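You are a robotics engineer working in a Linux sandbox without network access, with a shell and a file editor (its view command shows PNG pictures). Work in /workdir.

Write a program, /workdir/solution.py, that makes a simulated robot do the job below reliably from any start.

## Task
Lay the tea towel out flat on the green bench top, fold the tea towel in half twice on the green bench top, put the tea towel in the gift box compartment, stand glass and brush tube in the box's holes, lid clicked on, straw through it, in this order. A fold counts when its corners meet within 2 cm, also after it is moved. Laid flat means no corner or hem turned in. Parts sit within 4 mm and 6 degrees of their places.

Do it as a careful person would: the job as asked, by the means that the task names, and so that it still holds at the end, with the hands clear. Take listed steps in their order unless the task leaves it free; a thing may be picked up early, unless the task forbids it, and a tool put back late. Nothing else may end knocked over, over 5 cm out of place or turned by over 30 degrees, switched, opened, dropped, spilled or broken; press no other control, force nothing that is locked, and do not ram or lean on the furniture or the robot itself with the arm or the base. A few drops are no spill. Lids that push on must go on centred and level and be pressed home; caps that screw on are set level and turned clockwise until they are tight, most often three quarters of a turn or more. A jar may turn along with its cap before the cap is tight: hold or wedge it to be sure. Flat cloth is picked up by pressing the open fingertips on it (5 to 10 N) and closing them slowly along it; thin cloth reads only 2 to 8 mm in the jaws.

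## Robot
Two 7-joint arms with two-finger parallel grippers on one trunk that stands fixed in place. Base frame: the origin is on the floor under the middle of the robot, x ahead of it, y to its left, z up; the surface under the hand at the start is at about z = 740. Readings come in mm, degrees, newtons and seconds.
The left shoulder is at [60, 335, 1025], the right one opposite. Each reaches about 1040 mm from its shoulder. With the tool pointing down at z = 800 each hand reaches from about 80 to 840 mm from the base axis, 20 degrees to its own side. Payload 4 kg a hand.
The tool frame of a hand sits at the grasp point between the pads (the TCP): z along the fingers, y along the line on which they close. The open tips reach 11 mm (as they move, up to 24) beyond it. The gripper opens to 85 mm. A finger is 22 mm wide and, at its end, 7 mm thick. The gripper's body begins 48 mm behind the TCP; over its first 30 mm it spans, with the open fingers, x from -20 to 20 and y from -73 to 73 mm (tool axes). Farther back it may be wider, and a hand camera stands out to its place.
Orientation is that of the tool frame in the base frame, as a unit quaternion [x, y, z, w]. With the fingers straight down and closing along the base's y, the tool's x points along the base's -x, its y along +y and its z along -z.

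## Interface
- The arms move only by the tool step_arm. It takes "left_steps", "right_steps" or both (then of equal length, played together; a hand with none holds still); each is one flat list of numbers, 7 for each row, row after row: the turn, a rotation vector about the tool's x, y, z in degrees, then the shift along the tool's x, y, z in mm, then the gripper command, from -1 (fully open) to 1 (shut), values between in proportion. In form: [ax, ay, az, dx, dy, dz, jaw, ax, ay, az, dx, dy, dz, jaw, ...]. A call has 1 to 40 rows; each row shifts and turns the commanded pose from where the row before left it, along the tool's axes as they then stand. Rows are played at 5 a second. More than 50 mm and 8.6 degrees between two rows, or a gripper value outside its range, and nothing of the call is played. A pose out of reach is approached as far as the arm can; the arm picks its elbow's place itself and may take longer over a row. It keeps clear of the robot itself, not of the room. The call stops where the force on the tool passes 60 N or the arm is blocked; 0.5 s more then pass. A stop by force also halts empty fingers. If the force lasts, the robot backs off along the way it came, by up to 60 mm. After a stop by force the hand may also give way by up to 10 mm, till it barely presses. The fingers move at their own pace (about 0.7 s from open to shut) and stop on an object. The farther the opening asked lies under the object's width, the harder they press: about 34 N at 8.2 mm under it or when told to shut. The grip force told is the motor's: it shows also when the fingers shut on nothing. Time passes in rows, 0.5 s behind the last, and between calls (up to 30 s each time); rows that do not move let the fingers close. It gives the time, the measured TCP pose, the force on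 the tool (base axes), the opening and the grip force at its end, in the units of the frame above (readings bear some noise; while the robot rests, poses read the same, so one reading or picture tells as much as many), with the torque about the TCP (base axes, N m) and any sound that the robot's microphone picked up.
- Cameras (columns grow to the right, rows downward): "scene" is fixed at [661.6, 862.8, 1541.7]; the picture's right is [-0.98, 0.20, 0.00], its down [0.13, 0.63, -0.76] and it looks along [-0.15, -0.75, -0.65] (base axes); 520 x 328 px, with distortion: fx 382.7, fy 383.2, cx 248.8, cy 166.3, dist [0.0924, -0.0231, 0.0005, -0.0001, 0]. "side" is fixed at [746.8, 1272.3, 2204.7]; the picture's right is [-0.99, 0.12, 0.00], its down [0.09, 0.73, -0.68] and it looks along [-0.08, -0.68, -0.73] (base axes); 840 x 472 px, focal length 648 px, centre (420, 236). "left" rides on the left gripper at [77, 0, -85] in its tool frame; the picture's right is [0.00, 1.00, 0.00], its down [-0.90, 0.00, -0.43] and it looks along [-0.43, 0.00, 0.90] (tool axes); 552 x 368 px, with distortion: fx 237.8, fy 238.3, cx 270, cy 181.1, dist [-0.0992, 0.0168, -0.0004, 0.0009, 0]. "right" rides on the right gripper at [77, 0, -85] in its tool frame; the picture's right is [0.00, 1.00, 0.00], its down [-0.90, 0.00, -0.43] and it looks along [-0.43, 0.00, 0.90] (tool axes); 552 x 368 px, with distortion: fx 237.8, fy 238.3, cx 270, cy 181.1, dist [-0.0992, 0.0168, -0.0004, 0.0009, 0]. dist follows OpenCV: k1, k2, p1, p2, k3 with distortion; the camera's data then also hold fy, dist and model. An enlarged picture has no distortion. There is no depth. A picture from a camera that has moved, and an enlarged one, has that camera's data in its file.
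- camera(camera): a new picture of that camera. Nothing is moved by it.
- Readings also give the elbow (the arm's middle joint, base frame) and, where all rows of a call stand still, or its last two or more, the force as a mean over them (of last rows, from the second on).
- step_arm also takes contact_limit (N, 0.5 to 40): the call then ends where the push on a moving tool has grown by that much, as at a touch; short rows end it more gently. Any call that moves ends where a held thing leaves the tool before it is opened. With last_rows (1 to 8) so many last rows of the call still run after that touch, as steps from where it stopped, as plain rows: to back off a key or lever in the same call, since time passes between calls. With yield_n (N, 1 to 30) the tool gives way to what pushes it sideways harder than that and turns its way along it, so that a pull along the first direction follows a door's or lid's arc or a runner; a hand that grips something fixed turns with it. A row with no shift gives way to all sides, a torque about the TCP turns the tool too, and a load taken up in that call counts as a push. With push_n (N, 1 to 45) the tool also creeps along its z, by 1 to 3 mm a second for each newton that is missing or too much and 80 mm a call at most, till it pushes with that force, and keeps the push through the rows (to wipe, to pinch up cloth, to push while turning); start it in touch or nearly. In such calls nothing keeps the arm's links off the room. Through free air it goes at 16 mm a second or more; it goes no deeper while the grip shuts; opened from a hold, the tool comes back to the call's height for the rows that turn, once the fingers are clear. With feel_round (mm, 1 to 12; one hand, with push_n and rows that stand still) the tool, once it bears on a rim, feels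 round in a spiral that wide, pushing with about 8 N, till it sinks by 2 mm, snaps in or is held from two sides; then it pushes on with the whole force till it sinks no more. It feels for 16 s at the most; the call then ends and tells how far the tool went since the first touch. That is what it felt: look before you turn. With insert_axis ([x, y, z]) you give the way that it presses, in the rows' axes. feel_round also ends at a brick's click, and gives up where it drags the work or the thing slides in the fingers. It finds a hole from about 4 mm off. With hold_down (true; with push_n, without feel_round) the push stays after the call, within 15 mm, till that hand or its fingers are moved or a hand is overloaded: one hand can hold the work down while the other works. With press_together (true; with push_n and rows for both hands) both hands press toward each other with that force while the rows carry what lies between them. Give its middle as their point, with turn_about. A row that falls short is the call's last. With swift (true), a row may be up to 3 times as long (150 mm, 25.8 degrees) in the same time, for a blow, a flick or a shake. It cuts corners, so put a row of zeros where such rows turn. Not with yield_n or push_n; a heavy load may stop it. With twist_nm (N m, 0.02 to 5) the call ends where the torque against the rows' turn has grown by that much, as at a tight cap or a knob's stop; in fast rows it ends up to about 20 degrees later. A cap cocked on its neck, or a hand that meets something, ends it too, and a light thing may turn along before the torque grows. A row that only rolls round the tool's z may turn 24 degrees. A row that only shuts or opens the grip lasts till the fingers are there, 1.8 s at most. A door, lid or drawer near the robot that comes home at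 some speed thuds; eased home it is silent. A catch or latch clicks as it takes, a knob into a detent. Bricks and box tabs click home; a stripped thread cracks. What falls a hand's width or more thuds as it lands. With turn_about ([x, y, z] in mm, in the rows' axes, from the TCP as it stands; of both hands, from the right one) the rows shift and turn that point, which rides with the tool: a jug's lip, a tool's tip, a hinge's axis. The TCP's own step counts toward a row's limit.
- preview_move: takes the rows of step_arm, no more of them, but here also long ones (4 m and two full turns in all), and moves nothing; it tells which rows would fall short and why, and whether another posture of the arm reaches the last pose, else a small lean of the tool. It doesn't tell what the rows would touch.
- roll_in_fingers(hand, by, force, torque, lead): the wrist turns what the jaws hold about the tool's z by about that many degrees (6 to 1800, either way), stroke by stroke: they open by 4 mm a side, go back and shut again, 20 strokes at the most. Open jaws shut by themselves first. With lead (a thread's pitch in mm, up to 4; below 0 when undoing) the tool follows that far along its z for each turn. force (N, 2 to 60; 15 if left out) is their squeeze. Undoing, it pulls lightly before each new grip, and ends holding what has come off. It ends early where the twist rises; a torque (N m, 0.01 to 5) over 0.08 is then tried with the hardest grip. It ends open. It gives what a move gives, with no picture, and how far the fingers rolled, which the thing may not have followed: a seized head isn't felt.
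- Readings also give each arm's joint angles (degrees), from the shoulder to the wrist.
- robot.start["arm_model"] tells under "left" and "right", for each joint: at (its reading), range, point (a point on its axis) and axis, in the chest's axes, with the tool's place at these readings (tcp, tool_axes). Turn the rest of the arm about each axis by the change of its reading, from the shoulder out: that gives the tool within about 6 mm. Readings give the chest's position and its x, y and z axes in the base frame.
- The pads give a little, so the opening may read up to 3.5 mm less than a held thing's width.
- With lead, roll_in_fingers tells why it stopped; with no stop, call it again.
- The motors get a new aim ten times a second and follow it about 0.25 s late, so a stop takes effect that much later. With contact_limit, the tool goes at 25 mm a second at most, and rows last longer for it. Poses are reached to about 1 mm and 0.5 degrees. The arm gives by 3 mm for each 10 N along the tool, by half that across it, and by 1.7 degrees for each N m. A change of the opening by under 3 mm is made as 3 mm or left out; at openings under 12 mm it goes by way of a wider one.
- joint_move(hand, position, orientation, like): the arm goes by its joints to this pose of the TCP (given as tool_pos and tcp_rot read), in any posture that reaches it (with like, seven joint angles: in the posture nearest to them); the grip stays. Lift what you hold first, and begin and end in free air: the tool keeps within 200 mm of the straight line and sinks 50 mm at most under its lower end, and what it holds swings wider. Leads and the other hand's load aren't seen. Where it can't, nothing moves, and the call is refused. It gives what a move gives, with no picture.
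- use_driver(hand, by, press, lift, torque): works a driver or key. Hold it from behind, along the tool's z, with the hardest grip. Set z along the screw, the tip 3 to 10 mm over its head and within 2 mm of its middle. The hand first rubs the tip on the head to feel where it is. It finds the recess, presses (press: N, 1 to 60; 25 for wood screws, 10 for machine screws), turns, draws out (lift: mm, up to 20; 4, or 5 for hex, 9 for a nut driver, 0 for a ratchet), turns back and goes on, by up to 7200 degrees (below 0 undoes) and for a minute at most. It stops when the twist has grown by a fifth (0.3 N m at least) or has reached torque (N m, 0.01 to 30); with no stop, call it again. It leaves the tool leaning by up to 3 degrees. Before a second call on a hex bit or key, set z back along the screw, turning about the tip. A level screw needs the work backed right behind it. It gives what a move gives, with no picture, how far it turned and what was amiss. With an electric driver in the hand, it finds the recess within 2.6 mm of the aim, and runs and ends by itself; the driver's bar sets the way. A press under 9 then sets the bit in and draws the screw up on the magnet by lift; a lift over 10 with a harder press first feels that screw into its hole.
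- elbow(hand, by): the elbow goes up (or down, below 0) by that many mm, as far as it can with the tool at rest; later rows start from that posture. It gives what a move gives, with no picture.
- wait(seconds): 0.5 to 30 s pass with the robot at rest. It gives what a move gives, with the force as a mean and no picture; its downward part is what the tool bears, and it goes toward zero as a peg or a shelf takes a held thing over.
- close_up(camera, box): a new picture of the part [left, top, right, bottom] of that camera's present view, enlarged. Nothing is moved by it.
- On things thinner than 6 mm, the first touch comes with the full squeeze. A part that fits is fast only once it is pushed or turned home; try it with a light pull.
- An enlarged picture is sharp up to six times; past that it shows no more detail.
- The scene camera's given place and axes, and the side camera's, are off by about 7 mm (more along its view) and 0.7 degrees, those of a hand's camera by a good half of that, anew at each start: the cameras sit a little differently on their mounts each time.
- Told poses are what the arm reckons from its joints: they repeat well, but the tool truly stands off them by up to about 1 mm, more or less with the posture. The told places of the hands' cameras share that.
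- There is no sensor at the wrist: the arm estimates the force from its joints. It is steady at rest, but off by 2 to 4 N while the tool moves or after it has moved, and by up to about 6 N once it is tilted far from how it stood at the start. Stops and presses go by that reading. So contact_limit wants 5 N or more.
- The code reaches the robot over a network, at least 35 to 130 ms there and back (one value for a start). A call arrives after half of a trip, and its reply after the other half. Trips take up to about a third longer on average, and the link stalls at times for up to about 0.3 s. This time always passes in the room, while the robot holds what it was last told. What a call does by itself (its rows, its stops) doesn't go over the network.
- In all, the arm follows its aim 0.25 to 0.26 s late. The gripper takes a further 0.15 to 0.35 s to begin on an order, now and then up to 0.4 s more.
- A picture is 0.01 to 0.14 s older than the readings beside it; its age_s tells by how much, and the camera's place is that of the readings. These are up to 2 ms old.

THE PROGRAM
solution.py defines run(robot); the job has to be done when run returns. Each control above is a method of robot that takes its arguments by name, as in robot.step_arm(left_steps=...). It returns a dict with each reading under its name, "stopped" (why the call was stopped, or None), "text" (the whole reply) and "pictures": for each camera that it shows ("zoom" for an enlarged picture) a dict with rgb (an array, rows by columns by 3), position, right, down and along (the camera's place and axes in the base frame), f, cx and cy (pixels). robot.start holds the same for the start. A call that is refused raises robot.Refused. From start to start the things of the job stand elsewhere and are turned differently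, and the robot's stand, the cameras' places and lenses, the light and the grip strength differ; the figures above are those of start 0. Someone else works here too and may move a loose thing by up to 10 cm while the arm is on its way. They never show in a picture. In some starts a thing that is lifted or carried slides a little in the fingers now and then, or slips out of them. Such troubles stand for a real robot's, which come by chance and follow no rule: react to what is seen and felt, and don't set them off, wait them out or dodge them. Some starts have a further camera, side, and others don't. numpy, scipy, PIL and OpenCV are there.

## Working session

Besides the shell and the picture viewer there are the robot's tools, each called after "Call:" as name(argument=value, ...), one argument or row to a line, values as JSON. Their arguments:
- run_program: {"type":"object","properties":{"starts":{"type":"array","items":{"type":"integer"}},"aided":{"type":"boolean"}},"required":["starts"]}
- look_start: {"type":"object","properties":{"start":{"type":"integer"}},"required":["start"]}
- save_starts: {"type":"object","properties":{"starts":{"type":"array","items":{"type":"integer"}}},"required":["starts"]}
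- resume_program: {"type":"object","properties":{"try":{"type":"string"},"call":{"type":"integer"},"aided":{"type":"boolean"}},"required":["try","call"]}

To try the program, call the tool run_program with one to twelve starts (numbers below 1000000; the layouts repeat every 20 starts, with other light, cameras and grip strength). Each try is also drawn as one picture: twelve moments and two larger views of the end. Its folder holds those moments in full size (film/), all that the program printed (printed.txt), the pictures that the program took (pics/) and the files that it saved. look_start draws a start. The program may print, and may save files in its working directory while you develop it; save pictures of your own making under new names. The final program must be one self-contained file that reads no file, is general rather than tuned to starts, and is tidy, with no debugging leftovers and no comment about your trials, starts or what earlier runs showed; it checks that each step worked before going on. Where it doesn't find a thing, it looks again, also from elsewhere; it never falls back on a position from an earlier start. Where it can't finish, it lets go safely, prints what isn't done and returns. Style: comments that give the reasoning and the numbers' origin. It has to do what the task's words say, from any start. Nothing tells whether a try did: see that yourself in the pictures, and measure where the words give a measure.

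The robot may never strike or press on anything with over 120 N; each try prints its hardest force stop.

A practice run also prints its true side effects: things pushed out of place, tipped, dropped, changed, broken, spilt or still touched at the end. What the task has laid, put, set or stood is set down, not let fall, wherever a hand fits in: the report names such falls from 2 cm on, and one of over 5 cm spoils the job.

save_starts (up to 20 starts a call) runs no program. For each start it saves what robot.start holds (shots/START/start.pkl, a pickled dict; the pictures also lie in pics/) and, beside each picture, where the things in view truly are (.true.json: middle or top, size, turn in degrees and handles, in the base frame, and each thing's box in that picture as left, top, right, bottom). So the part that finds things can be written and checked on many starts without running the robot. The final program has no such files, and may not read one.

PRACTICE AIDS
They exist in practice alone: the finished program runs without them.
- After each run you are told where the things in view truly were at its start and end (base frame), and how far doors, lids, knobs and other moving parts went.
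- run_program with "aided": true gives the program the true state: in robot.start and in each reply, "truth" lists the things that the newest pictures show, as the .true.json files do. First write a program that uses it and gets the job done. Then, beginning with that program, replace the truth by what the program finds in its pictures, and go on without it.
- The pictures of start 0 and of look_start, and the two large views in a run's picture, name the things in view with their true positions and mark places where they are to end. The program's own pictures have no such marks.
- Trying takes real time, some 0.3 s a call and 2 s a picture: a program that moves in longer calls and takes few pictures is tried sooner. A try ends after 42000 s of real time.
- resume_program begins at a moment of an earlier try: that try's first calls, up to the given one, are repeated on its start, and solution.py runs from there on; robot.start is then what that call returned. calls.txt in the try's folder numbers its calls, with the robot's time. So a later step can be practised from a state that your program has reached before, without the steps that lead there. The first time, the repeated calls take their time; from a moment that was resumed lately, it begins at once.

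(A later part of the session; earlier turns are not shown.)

```bash
cd /workdir; cat f/h_rigid.py f/i_job.py f/t_run.py f/t_rigid.py f/t_res.py f/build.sh
```

```text
# ---------------------------------------------------------------- glass, tube, lid and straw
# The left hand takes every part leaned by CAMERA_TILT. That adds 130 mm to its reach, and its camera
# looks straight down on the part in the jaws and on the place ahead. In the tray the fingers point
# from the lid's end to the tube's, which keeps the hand's body off the tall straw. The parts are
# round, so the hand may turn about the vertical on the way.

# top: the feature on its top; tall and wide: its size; home: its usual place along the tray. The
# jaws come with the opening gap and take it depth below its top, ahead mm beyond the TCP. Its foot
# is carried at the height travels, enters the feature place and comes to rest at the height rests.
Part = namedtuple('Part', 'top tall wide home gap depth ahead travels place rests')
GLASS_STANDING = GLASS._replace(z=FLOOR + 112)
LID_ON = LID._replace(z=GLASS_STANDING.z + 9)
GLASS_PART = Part(GLASS, 112, 56, -18, 80, 30, 0, 820, BIG_HOLE, FLOOR)  # taken under its shoulder
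TUBE_PART = Part(TUBE, 112, 21, 108, 42, 16, 0, 915, SMALL_HOLE, FLOOR)  # travels over the straw
LID_PART = Part(LID, 17, 55, -100, 68, 6, 15.5, 885, GLASS_STANDING, GLASS_STANDING.z - 8)  # by the pads' ends
STRAW_PART = Part(STRAW, 155, 8, 52, 30, 7, 0, 893, LID_ON, FLOOR + 5)  # little of it stands out of the lid


def leaned(point, way, opening=KEEP):
    return np.array([*point, 180 + heading(way), *(CAMERA_TILT * way), opening])


def way_at(xy):
    """The way for the fingers to point at a place in the box: to the right as in the tray, which keeps the
    wrist from folding over the shoulder, and only as far outward as the reach at the straw's height asks."""
    outward = heading(xy - SHOULDER['left'][:2])
    for angle in np.linspace(min(outward, -80), outward, 20):
        if length([*xy, 1045] - WRIST_BACK * finger_axis(CAMERA_TILT * toward(angle)) - SHOULDER['left']) < 660:
            break
    return toward(angle)


def gripped(arms, part):
    return abs(arms.opening('left') - part.wide + 1) < 3.5  # the pads give a little


def look_down(arms, eyes, thing, near, way):
    """Looks at a feature from close above; if it is not there, searches as far round as it may have been moved."""
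    low = max(thing.z + 165, 1030)
    for height, reach in ((low, 45), (1130, 150), (low, 45), (1200, 220), (low, 45)):
        aim = view_aim(near - 12 * way, height, 180 + heading(way), opening=KEEP)
        arms.move(left=[arms.shifted('left', dz=max(0, 940 - arms.aim['left'][2])), np.r_[aim[:2], max(aim[2], 940), aim[3:]], aim])
        CFG['tag'] = 'down'  #DBG
        sight = find_round(eyes.close(near, thing.z, reach + thing.radius), thing, near, reach)
        if sight and height == low:
            return sight
        near = sight.xy if sight else near
    raise Failed(thing.name + ' was not found')


def pick(arms, eyes, part, near, way):
    """Takes a part with the fingers pointing along way and lifts it straight out. Gives the aim it was taken at."""
    for _ in range(4):
        near = look_down(arms, eyes, part.top, near, way).xy
        grip = leaned([*near, part.top.z - part.depth] - part.ahead * finger_axis(CAMERA_TILT * way), way, part.gap)
        over = grip + [0, 0, part.depth + 32, 0, 0, 0, 0]
        arms.move(left=over, speed=30)
        CFG['tag'] = 'over'  #DBG
        sight = find_round(eyes.close(near, part.top.z, 20 + part.top.radius), part.top, near, 4, share=0.45)
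        log('pick', part.top.name, near, sight and np.r_[sight.xy - near, sight.z], [t['centre'][:2] for n, t in eyes.fresh.items() if n.split()[-1] == part.top.name.split()[-1]])  #DBG
        if not sight or length(sight.xy - near) > 3:
            continue  # moved since the look
        if not arms.move(left=grip, speed=8, contact_limit=10, may_stop=True):
            arms.move(left=arms.shifted('left', opening=0), rest=2)
            log('  grip', arms.opening('left'), arms.state['left_grasp_force'], arms.force('left'), [int(q) for q in arms.state['left_joint angles']])  #DBG
            if gripped(arms, part):
                lift = part.travels - (part.top.z - part.tall)
                arms.move(left=[arms.shifted('left', dz=30), arms.shifted('left', dz=lift)], speed=[12, 35])
                if gripped(arms, part):
                    return grip
                log('  SLIPPED in lift')  #DBG
        arms.move(left=[arms.shifted('left', opening=part.gap), raised('left', over, arms.aim['left'][2])], speed=20)
    raise Failed(part.top.name + ' could not be gripped')


def foot_in_hand(arms, eyes, part):
    """Where the middle of the held part's foot is, from the TCP."""
    if not gripped(arms, part):
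        raise Failed(part.top.name + ' slipped out of the fingers')
    tcp = arms.position('left')
    top = tcp + part.ahead * finger_axis(arms.aim['left'][4:6]) + [0, 0, part.depth]
    CFG['tag'] = 'hand'  #DBG
    if part is STRAW_PART: eyes.close(top[:2], top[2], 40); log('  straw', [(np.array(t['centre']) - top + [0, 0, part.tall / 2], t['tilt']) for n, t in eyes.fresh.items() if n.split()[-1] == 'straw'])  #DBG
    if part is not STRAW_PART:  # its dark bore does not show between the dark fingers
        picture = eyes.close(top[:2], top[2], 22 + part.top.radius)
        for z in top[2] - np.array([0, 5, 10, 16]):
            sight = find_round(picture, part.top, top[:2], 12, z, share=0.4)
            if sight:
                true_z = z if part is TUBE_PART else sight.z  # the cap is too small to tell its distance
                seen = np.array([*picture.place(picture.pixel(sight.xy, z), true_z), true_z])
                log('  in hand', seen - top, 'w', arms.opening('left'), [(np.round(np.array(t['centre']) - top + [0, 0, part.tall / 2], 1).tolist(), t['tilt']) for n, t in eyes.fresh.items() if n.split()[-1] == part.top.name.split()[-1]])  #DBG
                # This look is good to 3 mm and the grip to 1 mm: so it counts only if the part has slid.
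                top = seen if length(seen - top) > 4 else top
                break
        else: log('  in hand: not seen')  #DBG
    return top - [0, 0, part.tall] - tcp


def lower(arms, z, foot):
    """Lowers the held part until it touches or its foot is at height z; gives the foot's height."""
    arms.move(left=arms.shifted('left', dz=z - foot[2] - arms.aim['left'][2]), speed=5, contact_limit=8, may_stop=True)
    log('  lowered', arms.position('left') + foot, 'to', z, arms.force('left'))  #DBG
    return arms.position('left')[2] + foot[2]


def set_in(arms, eyes, part, near):
    """Carries the held part to its place, lowers it in until it rests and lets go. Gives the place."""
    place = part.place
    for attempt in range(3):
        way = way_at(near)
        height = part.travels + part.tall - part.depth
        for search in (25, 150):
            # From this far back the held part does not hide the place.
            arms.move(left=leaned([*(near - (42 + place.radius) * way), height], way), speed=35)
            CFG['tag'] = 'place'  #DBG
            sight = find_round(eyes.close(near, place.z, search + place.radius), place, near, search)
            if sight:
                break
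            height += 50
        if not sight:
            raise Failed(place.name + ' was not found')
        log('set', part.top.name, sight.xy, 'moved', sight.xy - near, 'z', sight.z, [int(q) for q in arms.state['left_joint angles']])  #DBG
        moved, near = length(sight.xy - near), sight.xy
        if moved > 25:
            continue  # look at it squarely first
        foot = foot_in_hand(arms, eyes, part)
        at = lambda z: leaned([*near, z] - foot, way)
        arms.move(left=[at(part.travels), at(place.z + 20)], speed=30)
        foot = foot_in_hand(arms, eyes, part)
        arms.move(left=at(place.z + 16), speed=10)
        entered = (place.z + part.rests) / 2
        if lower(arms, part.rests - 4, foot) > entered:
            down = arms.rotation('left').inv().apply([0, 0, -1]).tolist()
            arms.move(left=arms.shifted('left'), rest=2, push_n=10, feel_round=4 + 3 * attempt, insert_axis=down, may_stop=True)
            log('  felt', arms.position('left') + foot - [*near, 0], arms.force('left'))  #DBG
            if lower(arms, part.rests - 4, foot) > entered:
                arms.move(left=arms.shifted('left', dz=part.travels - place.z), speed=20)
                continue
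        arms.move(left=[arms.shifted('left', opening=part.gap), arms.shifted('left', dz=part.depth + 45)], speed=15)
        return near
    raise Failed(part.top.name + ' did not go into its place')


def put_back(arms, part, grip):
    """Returns the held part to where it was taken with this aim."""
    high = part.travels + part.tall - part.depth + 20
    at = lambda z: np.r_[grip[:2], z, grip[3:6], KEEP]
    arms.move(left=[arms.lifted('left', high), at(high), at(grip[2] + 40)], speed=30)
    arms.move(left=at(grip[2]), speed=5, contact_limit=8, may_stop=True)
    arms.move(left=[arms.shifted('left', opening=part.gap), arms.shifted('left', dz=120)], speed=20)


def check_standing(arms, eyes, part, place):
    """Looks whether a part stands at its place, and gives where it is seen."""
    top = part.top._replace(z=part.rests + part.tall)
    if part is STRAW_PART:
        # Seen from aside, the straw's grey top stands against the orange lid, clear of the bore.
        arms.move(left=view_aim(place - 50 * way_at(place), top.z + 175, 180 + heading(way_at(place))))
        CFG['tag'] = 'straw'  #DBG
        orange = is_orange(eyes.close(place, top.z, 40).colour(square(place, 2, 0.5), top.z)).mean()
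        log('CHECK straw', orange, [(t['centre'], t['tilt']) for n, t in eyes.fresh.items() if n.split()[-1] == 'straw'])  #DBG
        if orange > 0.7:
            raise Failed('the straw does not stand in the lid')
        return place
    sight = look_down(arms, eyes, top, place, way_at(place))
    log('CHECK', part.top.name, sight.xy - place, sight.z, [(t['centre'], t['tilt']) for n, t in eyes.fresh.items() if n.split()[-1] == part.top.name.split()[-1]])  #DBG
    if length(sight.xy - place) > 8 or (part is not TUBE_PART and sight.z > top.z + 8):
        raise Failed(top.name + ' does not stand in its place')
    return sight.xy


def stand(arms, eyes, part, tray, near):
    """Takes a part from the tray to its place near a point, and gives where it stands."""
    lies = tray.centre + part.home * tray.axis
    for _ in range(3):
        grip = pick(arms, eyes, part, lies, tray.axis)
        arms.lost_at = lies = grip[:2]
        try:
            place = set_in(arms, eyes, part, near)
        except Failed as error:
            log('  SET FAILED', error, arms.lost_at)  #DBG
            trouble = error
            if gripped(arms, part):
                put_back(arms, part, grip)
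                continue
            # It has slipped out: either into its place, or it is taken again where it fell.
            arms.move(left=[arms.shifted('left', dz=60), arms.shifted('left', dz=60, opening=part.gap)])
            lies, place = arms.lost_at, near
            if length(lies - near) > 25:
                continue
        return check_standing(arms, eyes, part, place)
    raise trouble


def snapped(arms):
    return 'snap' in arms.heard or 'click' in arms.heard


def press_lid(arms, xy):
    """Presses the lid with both fingertips, one on each side of its bore, until it clicks."""
    way = unit(xy - SHOULDER['left'][:2])
    lean = lean_to_reach('left', np.array([*xy, LID_ON.z + 50]), reach=650)
    # If the hand leans, the tips' lowest edges go on the lid's diameter, so that it is pressed level.
    sine = np.sin(np.radians(length(lean)))
    edge = tip_length(26) * finger_axis(lean) - (10 * np.array([*way, sine]) if sine > 0.02 else 0)
    at = lambda z: [*([*xy, z] - edge), 180 + heading(way), *lean, 26]
    arms.move(left=[at(LID_ON.z + 45), at(LID_ON.z + 14)], speed=25)
    arms.move(left=at(LID_ON.z - 5), speed=3, contact_limit=6, may_stop=True)
    log('  touch', arms.position('left') + edge - [*xy, 0], arms.force('left'), lean)  #DBG
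    down = arms.rotation('left').inv().apply([0, 0, -1]).tolist()
    for force in (15, 25, 35, 45):
        arms.move(left=arms.shifted('left'), rest=8, push_n=force, insert_axis=down, may_stop=True)
        log('  press', force, arms.position('left') + edge - [*xy, 0], arms.force('left'))  #DBG
        if snapped(arms):
            break
    arms.move(left=at(LID_ON.z + 50), speed=20)


def click_lid_on(arms, eyes, tray, glass):
    """Gives the lid's place. It is pressed home even if it has clicked as it was set on."""
    arms.heard = ''
    lid = stand(arms, eyes, LID_PART, tray, glass)
    for _ in range(3):
        press_lid(arms, lid)
        lid = check_standing(arms, eyes, LID_PART, lid)
        log('LID', snapped(arms), eyes.fresh.get('dark gift lid', {}).get('foot_top_z'))  #DBG
        if snapped(arms):
            return lid
    raise Failed('the lid did not click on')


# ---------------------------------------------------------------- the job

def prepare(arms, eyes):
    """Finds box and tray and learns both cameras' mounts, once more if something was moved meanwhile."""
    box, tray = survey(arms, eyes)
    for hand in HANDS:
        for attempt in range(3):
            if attempt:
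                box, tray = survey(arms, eyes)
            if hand == 'right':
                arms.move(left=[420, 450, 1080, 180, 0, 0, 85])
            if eyes.calibrate(hand, tray.centre):
                break
    arms.move(right=PARKED)
    return box, tray


def let_go(arms):
    """After a failure: sets down whatever a hand still holds, and lifts both hands clear."""
    for hand in HANDS:
        if arms.aim[hand][6] == 0 and arms.opening(hand) > 0.9:
            arms.move(speed=10, contact_limit=8, may_stop=True, **{hand: arms.shifted(hand, dz=BENCH + 25 - arms.aim[hand][2])})
        arms.move(speed=20, may_stop=True, **{hand: [arms.shifted(hand, opening=min(85, arms.opening(hand) + 25)), arms.lifted(hand, 1000)]})


def run(robot):
    arms = Arms(robot)
    eyes = Eyes(arms)
    todo = ['the towel, folded twice, in the box', 'the glass in its hole', 'the brush tube in its hole',
            'the lid on the glass', 'the straw through the lid']
    try:
        pack_towel(arms, eyes, *prepare(arms, eyes))
        log('TOWEL DONE', arms.state['time_s'], 'real', round(time.time() - T0))  #DBG
        todo.pop(0)
        box, tray = survey(arms, eyes)
        glass = stand(arms, eyes, GLASS_PART, tray, box.big)
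        todo.pop(0)
        stand(arms, eyes, TUBE_PART, tray, box.small)
        todo.pop(0)
        lid = click_lid_on(arms, eyes, tray, glass)
        todo.pop(0)
        stand(arms, eyes, STRAW_PART, tray, lid)
        print('The gift box is packed.')
        log('DONE', arms.state['time_s'], 'real', round(time.time() - T0)); CFG['tag'] = 'final'; arms.move(left=view_aim(box.compartment, 1200, 180)); eyes.wide(); c = np.array(eyes.fresh['tea towel']['own_corners']); log('FINAL', round(max(length(a - b) for a in c for b in c)))  #DBG
    except (Failed, robot.Refused) as error:
        log('LOST', traceback.format_exc())  #DBG
        print('Stopped, as %s. Not done: %s.' % (error, '; '.join(todo)))
        let_go(arms)
CFG.update(budget=900)
_run = run
def run(robot):
    try: _run(robot)
    except Exception: log('CRASH', traceback.format_exc())
pack_towel = lambda *a: None
_run = run
def run(robot):
    try: _run(robot)
    except Exception: log('CRASH', traceback.format_exc())
import glob
def setup(robot, run, shut=()):
    arms = Arms(robot); eyes = Eyes(arms); D = f'/workdir/runs/{run}/'
    for f in sorted(glob.glob(D + 's1[0-4]_*.pkl')):
        d = pickle.load(open(f, 'rb')); eyes.mount[d['hand']], eyes.gain[d['hand']] = d['mount'], d['gain']
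    for h in shut: arms.aim[h][6] = 0
    work = TowelWork.__new__(TowelWork); work.arms, work.eyes, work.box = arms, eyes, None
    _, work.edge, _, work.y0 = [float(w) if w[0].isdigit() else w for w in next(l for l in open(D + 'log.txt') if l.startswith('edge')).split()]
    work.aside = np.array([work.edge + 150, work.y0 - 280, 1030, -135, 0, 0, 85]); CFG['budget'] = 1e9
    return arms, eyes, work
def state(work, tag):
    towel = work.find((work.edge + 200, work.y0 + LONG / 2), tag=tag); c = towel.corners(Y)
    z = [int(towel.true[np.argmin(np.linalg.norm(towel.true[:, :2] - q, axis=1)), 2] - 740) for q in c]
    off = [int(np.min(np.linalg.norm(towel.true[:, :2] - q, axis=1))) for q in c]
    line = ' '.join(map(str, ['STATE', tag, round(float(towel.area) / LONG / SHORT, 2), [int(towel.corner_patch(q)) for q in c], np.linalg.norm(c - np.roll(c, -1, axis=0), axis=1).astype(int).tolist(), 'skew', round(length(c[0] - c[2]) - length(c[1] - c[3])), 'z', z, 'off', off]))
    log(line); print(line)
    return towel
def ruck(arms, corner, out, inside, opening, least):
    """partial pinch across the diagonal and back"""
    at = corner - inside * out
    yaw = nearest(heading(out), 180 + heading(at - SHOULDER['left'][:2]), 180)
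    spot = Pinch(at, at, yaw, opening); aim = lambda o, h: pinch_aim('left', spot, o, h)
    hover(arms, {'left': aim(opening, 55)})
    arms.move(speed=30, keep=True, left=aim(opening, 9)); arms.move(speed=6, keep=True, left=aim(opening, -PRESS))
    n = int(np.ceil((opening - least) / 11.5)); os_ = [*np.linspace(opening, least, n + 1), least, *np.linspace(least, 85, n + 2), 85]
    path = [with_jaw(aim(a, -PRESS), b) for a, b in zip(os_, os_[1:])]
    for i, p in enumerate(path): p[:2] += (-1) ** i * toward(yaw)
    arms.move(left=path + [aim(85, 8), aim(85, 50)])
def run(robot):
    try: exp(robot)
    except Exception: print(traceback.format_exc())
def tr(work, tag, near):
    CFG['tag'] = tag; work.eyes.close(work.arms.tip('left')[:2], 760, 110); t = work.eyes.fresh.get('tea towel')
    if t:
        c = np.array(t['own_corners']); k = c[np.argmin(np.linalg.norm(c[:, :2] - near, axis=1))]
        print(tag, 'corner', (k - [*near, 740]).round().tolist(), 'tip', (work.arms.tip('left') - [*near, 740]).round().tolist(), 'w', work.arms.opening('left'))
def flick(work, corner, out, inside, opening, up, back):
    arms = work.arms; at = corner - inside * out
    yaw = nearest(heading(out) + 90, 180 + heading(at - SHOULDER['left'][:2]), 180)
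    take(arms, lambda more: {'left': Pinch(at, at, yaw, opening)})
    aim = lambda b, h, o=0: tip_aim('left', at - b * out, h, yaw, o)
    arms.move(left=aim(15, up), speed=30, rest=2); tr(work, 'up', corner)
    arms.move(left=aim(back, 10), speed=15); tr(work, 'down', corner)
    return at - back * out, yaw
def pk(work, tag):
    arms = work.arms; tip = arms.tip('left'); CFG['tag'] = tag; work.eyes.close(tip[:2], tip[2], 55); t = work.eyes.fresh.get('tea towel')
    if t:
        c = np.array(t['own_corners']); k = c[np.argmin(np.linalg.norm(c - tip, axis=1))]
        print(tag, 'corner-tip', (k - tip).round().tolist(), 'h', round(tip[2] - 740), 'w', arms.opening('left'))
def to_release(work, corner, pin=None, peek=False, end=14, tilt=0):
    arms = work.arms; along = unit(arms.tip('right')[:2] - corner)
    take(arms, lambda more: {'left': (pin or hem_pinch)(corner, along, -left_of(along), 240, more)})
    if peek: pk(work, 'pinch')
    line = Line(arms); span = LONG - 59
    at = lambda x, height, t=0: [work.edge + x, work.y0 + LONG / 2, height, 90, span, t]
    line.go([[KEEP, KEEP, 130, KEEP, KEEP, 0], at(75, 317), at(-30, 307), at(-30, 217)], 38, rest=3)
    if peek: pk(work, 'hang')
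    line.go([at(65, 202), at(320, end, tilt)], 26)
    if peek: pk(work, 'laid')
    return line
def far_peek(work, tag, point):
    r = work.arms.robot; p = r.start['pictures'].get('scene') or r.camera(camera='scene')['pictures']['scene']
    d = np.array(point) - p['position']; u = p['cx'] + p['f'] * (d @ p['right']) / (d @ p['along']); v = p['cy'] + p['f'] * (d @ p['down']) / (d @ p['along'])
    u, v = int(np.clip(u, 71, 448)), int(np.clip(v, 51, 276))
    reply = r.close_up(camera='scene', box=[u - 70, v - 50, u + 70, v + 50]); NSHOT[0] += 1
    cv2.imwrite(f's{NSHOT[0]:02d}_{tag}.png', next(iter(reply['pictures'].values()))['rgb'][..., ::-1])
    print(tag, [(np.array(t['own_corners']) - [0, 0, 740]).astype(int).tolist() for t in reply['truth'] if t['name'] == 'tea towel'])
def diag(work, keys, peek=(), more=12, speed=32):
    arms = work.arms; line = Line(arms); angle, span = 58, min(452 + more, line.span + more)
    end = np.array([work.edge + 35, work.y0 + 25]) + span / 2 * toward(angle)
    at = lambda d, h: [*(end + d * toward(angle - 90)), h, angle, span, 0]
    line.go([[KEEP, KEEP, 110, KEEP, KEEP, 0], at(*keys[0])], 40, rest=2)
    for i, key in enumerate(keys[1:] + [(0, 16)]):
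        if i in peek: far_peek(work, 'k%d' % i, [*line.pose[:2], 780])
        line.go([at(*key)], speed)
    set_down(arms, 'left')
    towel = work.look((work.edge + 290, work.y0 + 220), 430, tag='diag')
    print('off', [int(np.linalg.norm(towel.outline - c[:2], axis=1).min()) for c in towel.true], 'patch', [int(towel.corner_patch(c[:2])) for c in towel.true])
#!/bin/bash
# usage: build.sh tail [python lines]
cd /workdir/f; (cat [a-s]_*.py $1.py; echo "$2") > ../solution.py; python3 -m py_compile ../solution.py
```

```bash
cd /workdir; cat f/a_head.py f/b_picture.py f/c_arms.py
```

```text
"""Pack a gift box: flatten and twice fold a tea towel, then stand glass, brush tube, lid and straw."""
import re
from collections import namedtuple

import cv2
import numpy as np
from scipy.optimize import least_squares
from scipy.spatial.transform import Rotation

BENCH = 740.0
SHOULDER = {'left': np.array([60., 335., 1025.]), 'right': np.array([60., -335., 1025.])}
HANDS = ('left', 'right')
KEEP = np.nan  # in an aim: leave this value as it is


class Failed(Exception):
    """A step did not work."""


# ---------------------------------------------------------------- plane geometry

def unit(v):
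    v = np.asarray(v, float)
    return v / (np.linalg.norm(v) + 1e-9)


def length(v):
    return float(np.linalg.norm(v))


def toward(angle):
    """Unit vector(s) of a heading in degrees."""
    return np.stack([np.cos(np.radians(angle)), np.sin(np.radians(angle))], -1)


def heading(v):
    return float(np.degrees(np.arctan2(v[1], v[0])))


def left_of(v):
    return np.array([-v[1], v[0]])


def turned(v, angle):
    c, s = toward(angle)
    return np.array([c * v[0] - s * v[1], s * v[0] + c * v[1]])


def nearest(angle, to, period=360):
    """The angle, changed by whole periods so that it comes nearest to another."""
    return to + (angle - to + period / 2) % period - period / 2


import time, pickle, traceback  #DBG
T0 = time.time(); CFG = {}; NSHOT = [0]  #DBG
def log(*a):  #DBG
    open('log.txt', 'a').write(' '.join(str(np.round(x, 1).tolist()) if isinstance(x, (np.ndarray, float)) else str(x) for x in a) + '\n')  #DBG
# ---------------------------------------------------------------- pictures

class Picture:
    """One camera picture with its geometry. mount is the camera's shift (mm) and turn (degrees)
    against its told place, in its own axes."""

    def __init__(self, data, mount=np.zeros(6), gain=np.ones(3)):
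        self.data = data
        self.rgb = data['rgb'].astype(np.float32) * np.float32(gain) if 'rgb' in data else None
        told = np.array([data['right'], data['down'], data['along']], float)
        self.position = np.array(data['position'], float) + mount[:3] @ told
        self.axes = Rotation.from_rotvec(mount[3:], degrees=True).as_matrix() @ told
        self.focal = np.array([data['f'], data.get('fy', data['f'])])
        self.centre = np.array([data['cx'], data['cy']])
        self.dist = np.array(data.get('dist', np.zeros(5)), float)

    def _bend(self, q):
        k1, k2, p1, p2, _ = self.dist
        x, y = q[..., 0], q[..., 1]
        r2 = x * x + y * y
        g = 1 + k1 * r2 + k2 * r2 * r2
        return np.stack([x * g + 2 * p1 * x * y + p2 * (r2 + 2 * x * x),
                         y * g + p1 * (r2 + 2 * y * y) + 2 * p2 * x * y], -1)

    def pixel(self, xy, z):
        """Where points at height z show; points behind or far beside the view land off the picture."""
        xy = np.asarray(xy, float)
        d = (np.concatenate([xy, np.broadcast_to(z, xy.shape[:-1])[..., None]], -1) - self.position) @ self.axes.T
        q = np.clip(d[..., :2] / np.maximum(d[..., 2:], 1e-3), -3, 3)
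        return self.centre + self.focal * self._bend(q)

    def place(self, pixel, z):
        """The points at height z that show at these pixels."""
        seen = (np.asarray(pixel, float) - self.centre) / self.focal
        q = seen
        for _ in range(8):
            q = q + seen - self._bend(q)
        ray = q @ self.axes[:2] + self.axes[2]
        return self.position[:2] + ray[..., :2] * ((z - self.position[2]) / ray[..., 2:])

    def colour(self, xy, z):
        """Colours on a 2D array of points at height z; NaN outside the picture."""
        uv = (self.pixel(xy, z) - 0.5).astype(np.float32)
        return cv2.remap(self.rgb, uv[..., 0], uv[..., 1], cv2.INTER_LINEAR, borderValue=(np.nan,) * 3)

    def circle(self, near, z, radius, search, line=0.0):
        """Finds a level circle within search mm of near: an edge, or a dark line that many mm wide.
        Gives its centre, the share of its round that was seen, its radius and the points seen."""
        step = max(0.25, (self.position[2] - z) / self.focal[0] / 2)
        smooth = max(2 * step, 0.6)

        def strength(centres, radii, angles):
            rays = toward(angles)[:, None, :]
            at = lambda more: self.colour((centres[:, None, None, :] + rays * (radii + more)[:, None])
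                                          .reshape(len(centres), -1, 2), z)
            if line:
                inside = (at(-line / 3) + at(0) + at(line / 3)) / 3
                s = (np.minimum(at(-line - smooth / 2), at(line + smooth / 2)) - inside).mean(-1)
            else:
                s = np.linalg.norm(at(smooth) - at(-smooth), axis=-1)
            return np.nan_to_num(s).clip(0).reshape(len(centres), len(angles), len(radii))

        # The votes saturate, so that a whole faint circle beats a part of a strong one.
        span = np.arange(-search, search + 0.01, smooth)
        grid = np.stack(np.meshgrid(span, span), -1).reshape(-1, 2)[:32000] + near
        votes = np.tanh(strength(grid, np.array([radius]), np.arange(0, 360, 10.)) / 25).mean((1, 2))
        centre, size = grid[np.argmax(votes)], radius
        angles = np.arange(0, 360, 5.)
        for band in (2.5 * smooth, 2 * smooth):
            radii = size + np.linspace(-band, band, 21)
            s = strength(centre[None], radii, angles)[0]
            top = s.argmax(1)
            good = (s.max(1) > 10) & (top > 0) & (top < 20)
            if good.sum() < 15:
                return centre, 0.0, size, None
            weight = (s - 0.7 * s.max(1, keepdims=True)).clip(0) * (abs(np.arange(21) - top[:, None]) < 6) + 1e-9
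            points = (centre + toward(angles) * (weight @ radii / weight.sum(1))[:, None])[good]
            miss = lambda p: np.linalg.norm(points - p[:2], axis=1) - p[2]
            fit = least_squares(lambda p: np.r_[miss(p), 0.5 * (p[2] - radius)], [*centre, size],
                                loss='cauchy', f_scale=0.3 * smooth).x
            centre, size = fit[:2], fit[2]
        on = abs(miss(fit)) < 0.8 * smooth
        return centre, on.sum() / len(angles), size, points[on]


# ---------------------------------------------------------------- arms
# An aim is [x, y, z, yaw, lean x, lean y, opening]: the TCP, the hand's turn about the vertical
# (its camera then lies toward yaw + 180), the way and angle by which the fingers point off the
# vertical, and the opening. Yaws do not wrap: the left wrist turns through about 60..330 degrees,
# the right one through -330..-60.

CAMERA = np.array([77., 0., -85.])  # in the tool frame
CAMERA_TILT = 25.5  # a hand leaned by this much toward its camera's side looks straight down
WRIST_BACK = 309.5  # from the TCP to the wrist's centre, by the arm model
WRIST_REACH = 710.0  # shoulder to wrist: 735 with the elbow straight, less a reserve


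def orientation(yaw, lean_x=0., lean_y=0.):
    return (Rotation.from_rotvec([lean_y, -lean_x, 0], degrees=True)
            * Rotation.from_euler('z', yaw, degrees=True) * Rotation.from_quat([0, 1, 0, 0]))


def finger_axis(lean):
    angle = np.radians(np.linalg.norm(lean, axis=-1, keepdims=True))
    return np.concatenate([np.radians(lean) * np.sinc(angle / np.pi), -np.cos(angle)], -1)


def tip_length(opening):
    """How far the fingertips reach beyond the TCP: 24 shut and 11 open, as they swing on 57 mm links."""
    return 24 - 57.15 + np.sqrt(57.15 ** 2 - (opening / 2 - 5.5) ** 2)


def lean_to_reach(hand, point, lean=(0., 0.), way=None, reach=WRIST_REACH):
    """The lean, increased along way (away from the shoulder if None) until the point is in reach."""
    way = unit(np.asarray(point[:2]) - SHOULDER[hand][:2] if way is None else way)
    leans = np.asarray(lean) + np.arange(0, 60, 0.5)[:, None] * way
    needs = np.linalg.norm(point - WRIST_BACK * finger_axis(leans) - SHOULDER[hand], axis=1)
    return leans[int(np.argmin(np.maximum(needs, reach)))]


def raised(hand, aim, z):
    point = np.r_[aim[:2], max(aim[2], z)]
    return np.r_[point, aim[3], lean_to_reach(hand, point, aim[4:6], reach=715), aim[6]]


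def view_aim(xy, z, yaw, tilt=CAMERA_TILT, opening=85.):
    """The aim that puts the hand's camera at xy, z."""
    lean = -tilt * toward(yaw)
    return np.array([*(np.array([*xy, z]) - orientation(yaw, *lean).apply(CAMERA)), yaw, *lean, opening])


class Arms:
    """Plays paths of aims as rows of step_arm."""

    def __init__(self, robot):
        self.robot, self.state = robot, robot.start
        self.aim, self.heard, self.lost_at = {}, '', None
        for hand in HANDS:
            # The last joint's angle, counted from the forearm's heading, tells on which turn the yaw is.
            roll = (180 - self.state[hand + '_joint angles'][6]) * (1 if hand == 'left' else -1)
            yaw = heading(self.position(hand) - self.state[hand + '_elbow']) + roll
            self.aim[hand] = np.array([0, 0, 0, yaw, 0, 0, self.opening(hand)], float)
            self._aim_as_measured(hand)

    def position(self, hand):
        return np.array(self.state[hand + '_tool_pos'], float)

    def rotation(self, hand):
        return Rotation.from_quat(self.state[hand + '_tcp_rot'])

    def opening(self, hand):
        return self.state[hand + '_gripper_width']

    def force(self, hand):
        return np.array(self.state[hand + '_wrist_force'], float)

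    def tip(self, hand):
        return self.position(hand) + self.rotation(hand).apply([0, 0, tip_length(self.aim[hand][6])])

    def shifted(self, hand, dx=0., dy=0., dz=0., opening=KEEP):
        return np.array([*(self.aim[hand][:3] + [dx, dy, dz]), *self.aim[hand][3:6], opening])

    def lifted(self, hand, z):
        """The present aim, raised to the height z at least; the hand leans further if the reach asks for it."""
        return raised(hand, self.aim[hand], z)

    def _aim_as_measured(self, hand):
        down = self.rotation(hand).apply([0, 0, 1])
        lean = unit(down[:2]) * np.degrees(np.arccos(min(1, -down[2])))
        yaw = 180 - (orientation(180, *lean).inv() * self.rotation(hand)).as_rotvec(degrees=True)[2]
        self.aim[hand] = np.array([*self.position(hand), nearest(yaw, self.aim[hand][3]), *lean, self.aim[hand][6]])

    def _rows(self, paths, speed):
        """Cuts the paths into rows of at most speed mm and 8 degrees; the hands reach their aims together."""
        rows = {hand: [self.aim[hand]] for hand in paths}
        for k in range(max(map(len, paths.values()))):
            steps = {hand: np.nan_to_num(path[min(k, len(path) - 1)] - rows[hand][-1]) for hand, path in paths.items()}
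            pace = speed[k] if np.ndim(speed) else speed
            # On a leaned hand, changes of yaw and lean partly add up.
            turn = max(np.sqrt(s[3:6] @ s[3:6] + abs(s[3]) * length(s[4:6])) for s in steps.values())
            count = int(np.ceil(max(1, turn / 8, *(length(s[:3]) / pace for s in steps.values())) - 1e-6))
            for hand, step in steps.items():
                start = rows[hand][-1]
                rows[hand] += [start + step * (i + 1) / count for i in range(count)]
        return {hand: aims[1:] for hand, aims in rows.items()}

    def _play(self, rows, **options):
        for hand, aims in rows.items():
            steps = []
            for aim in aims:
                into_tool = orientation(*self.aim[hand][3:6]).inv()
                steps += [*(into_tool * orientation(*aim[3:6])).as_rotvec(degrees=True),
                          *into_tool.apply(aim[:3] - self.aim[hand][:3]), np.clip(1 - aim[6] / 42.5, -1, 1)]
                self.aim[hand] = aim.copy()
            options[hand + '_steps'] = [float(s) for s in steps]
        self.state = self.robot.step_arm(**options)
        self.heard += str(self.state.get('heard', ''))
        if self.state['stopped'] and 'as much as was asked' not in self.state['stopped']: log('  STOP', self.state['stopped'][:150])  #DBG
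        extra = [l for l in self.state['text'].split('\n') if l and not l.startswith(('left_', 'right_', 'time_s', 'chest', 'truth', 'left joints', 'right joints', 'stopped in', 'stops so far'))]  #DBG
        if extra: log('  TEXT', ' | '.join(extra)[:300])  #DBG
        return self.state['stopped']

    def _error(self, hands):
        return max(length(self.position(hand) - self.aim[hand][:3]) for hand in hands)

    def home(self, hand):
        """Brings an empty hand high over the bench, and its arm into the plain posture."""
        side = 1 if hand == 'left' else -1
        self.move(may_stop=True, **{hand: [self.lifted(hand, 950), [480, 335 * side, 1100, 180 * side, 0, 0, KEEP]]})
        try:
            self.state = self.robot.joint_move(hand=hand, position=[480, 335 * side, 1100], like=[0, 25, 0, 80, 0, 75, 0],
                                               orientation=orientation(180).as_quat().tolist())
        except self.robot.Refused:
            log('  HOME REFUSED')  #DBG
            return
        self.aim[hand][3] = 180 * side
        self._aim_as_measured(hand)
        log('  HOME', hand, self.state[hand + '_joint angles'])  #DBG

    def unwind(self, hand):
        """Near the trunk the shoulder or the wrist may swing over into its mirror posture, in which joints
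        soon meet their ends. This brings the arm of an empty hand back from there."""
        joints = self.state[hand + '_joint angles']
        if joints[1] < -25 or max(abs(joints[2]), abs(joints[4])) > 125:
            log('  UNWIND', hand, joints)  #DBG
            self.home(hand)

    def move(self, speed=45, rest=0, keep=False, may_stop=False, left=None, right=None, **options):
        """Moves through the aims of one hand or both and rests for so many rows. With keep, the next move
        goes on from the commanded pose, which keeps up a press; else from the measured one, which
        takes up the arm's error. Gives the reason of a stop; without may_stop, a stop is a failure."""
        paths = {hand: np.atleast_2d(np.array(path, float))
                 for hand, path in zip(HANDS, (left, right)) if path is not None}
        rows = {hand: aims + aims[-1:] * rest for hand, aims in self._rows(paths, speed).items()}
        stop = None
        while not stop and any(rows.values()):
            part = {hand: aims[:40] for hand, aims in rows.items()}
            stop, done = self._play(part, **options), 40
            if stop:
                row = re.search(r'row (\d+)', stop)
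                done = int(row.group(1)) if row else 1
                for hand, aims in part.items():
                    self.aim[hand][[3, 6]] = aims[min(max(done, 1), len(aims)) - 1][[3, 6]]
                    self._aim_as_measured(hand)
            elif not options and self._error(part) > 14:  # the arm may only be late, as when its elbow swings
                log('  SHORT', [(h, self.position(h), self.aim[h].round(), self.state[h + '_joint angles']) for h in part])  #DBG
                stop = self._play({hand: aims[-1:] * 5 for hand, aims in part.items()})
                keep = keep and self._error(part) < 14
                stop = stop or ('the arm does not reach its aim' if self._error(part) > 25 else None)
            rows = {hand: aims[done:] for hand, aims in rows.items()}
            if stop and 'left the tool' in stop:
                # Also told when cloth merely shifts in the jaws: go on, the callers check their grips.
                stop, self.lost_at = None, self.position('left')[:2]
                if any(rows.values()):
                    rows = self._rows({hand: np.array(aims) for hand, aims in rows.items()}, 49)
        if stop or not (keep or 'contact_limit' in options):
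            for hand in paths:
                self._aim_as_measured(hand)
        if stop and not may_stop:
            raise Failed(stop)
        return stop
```

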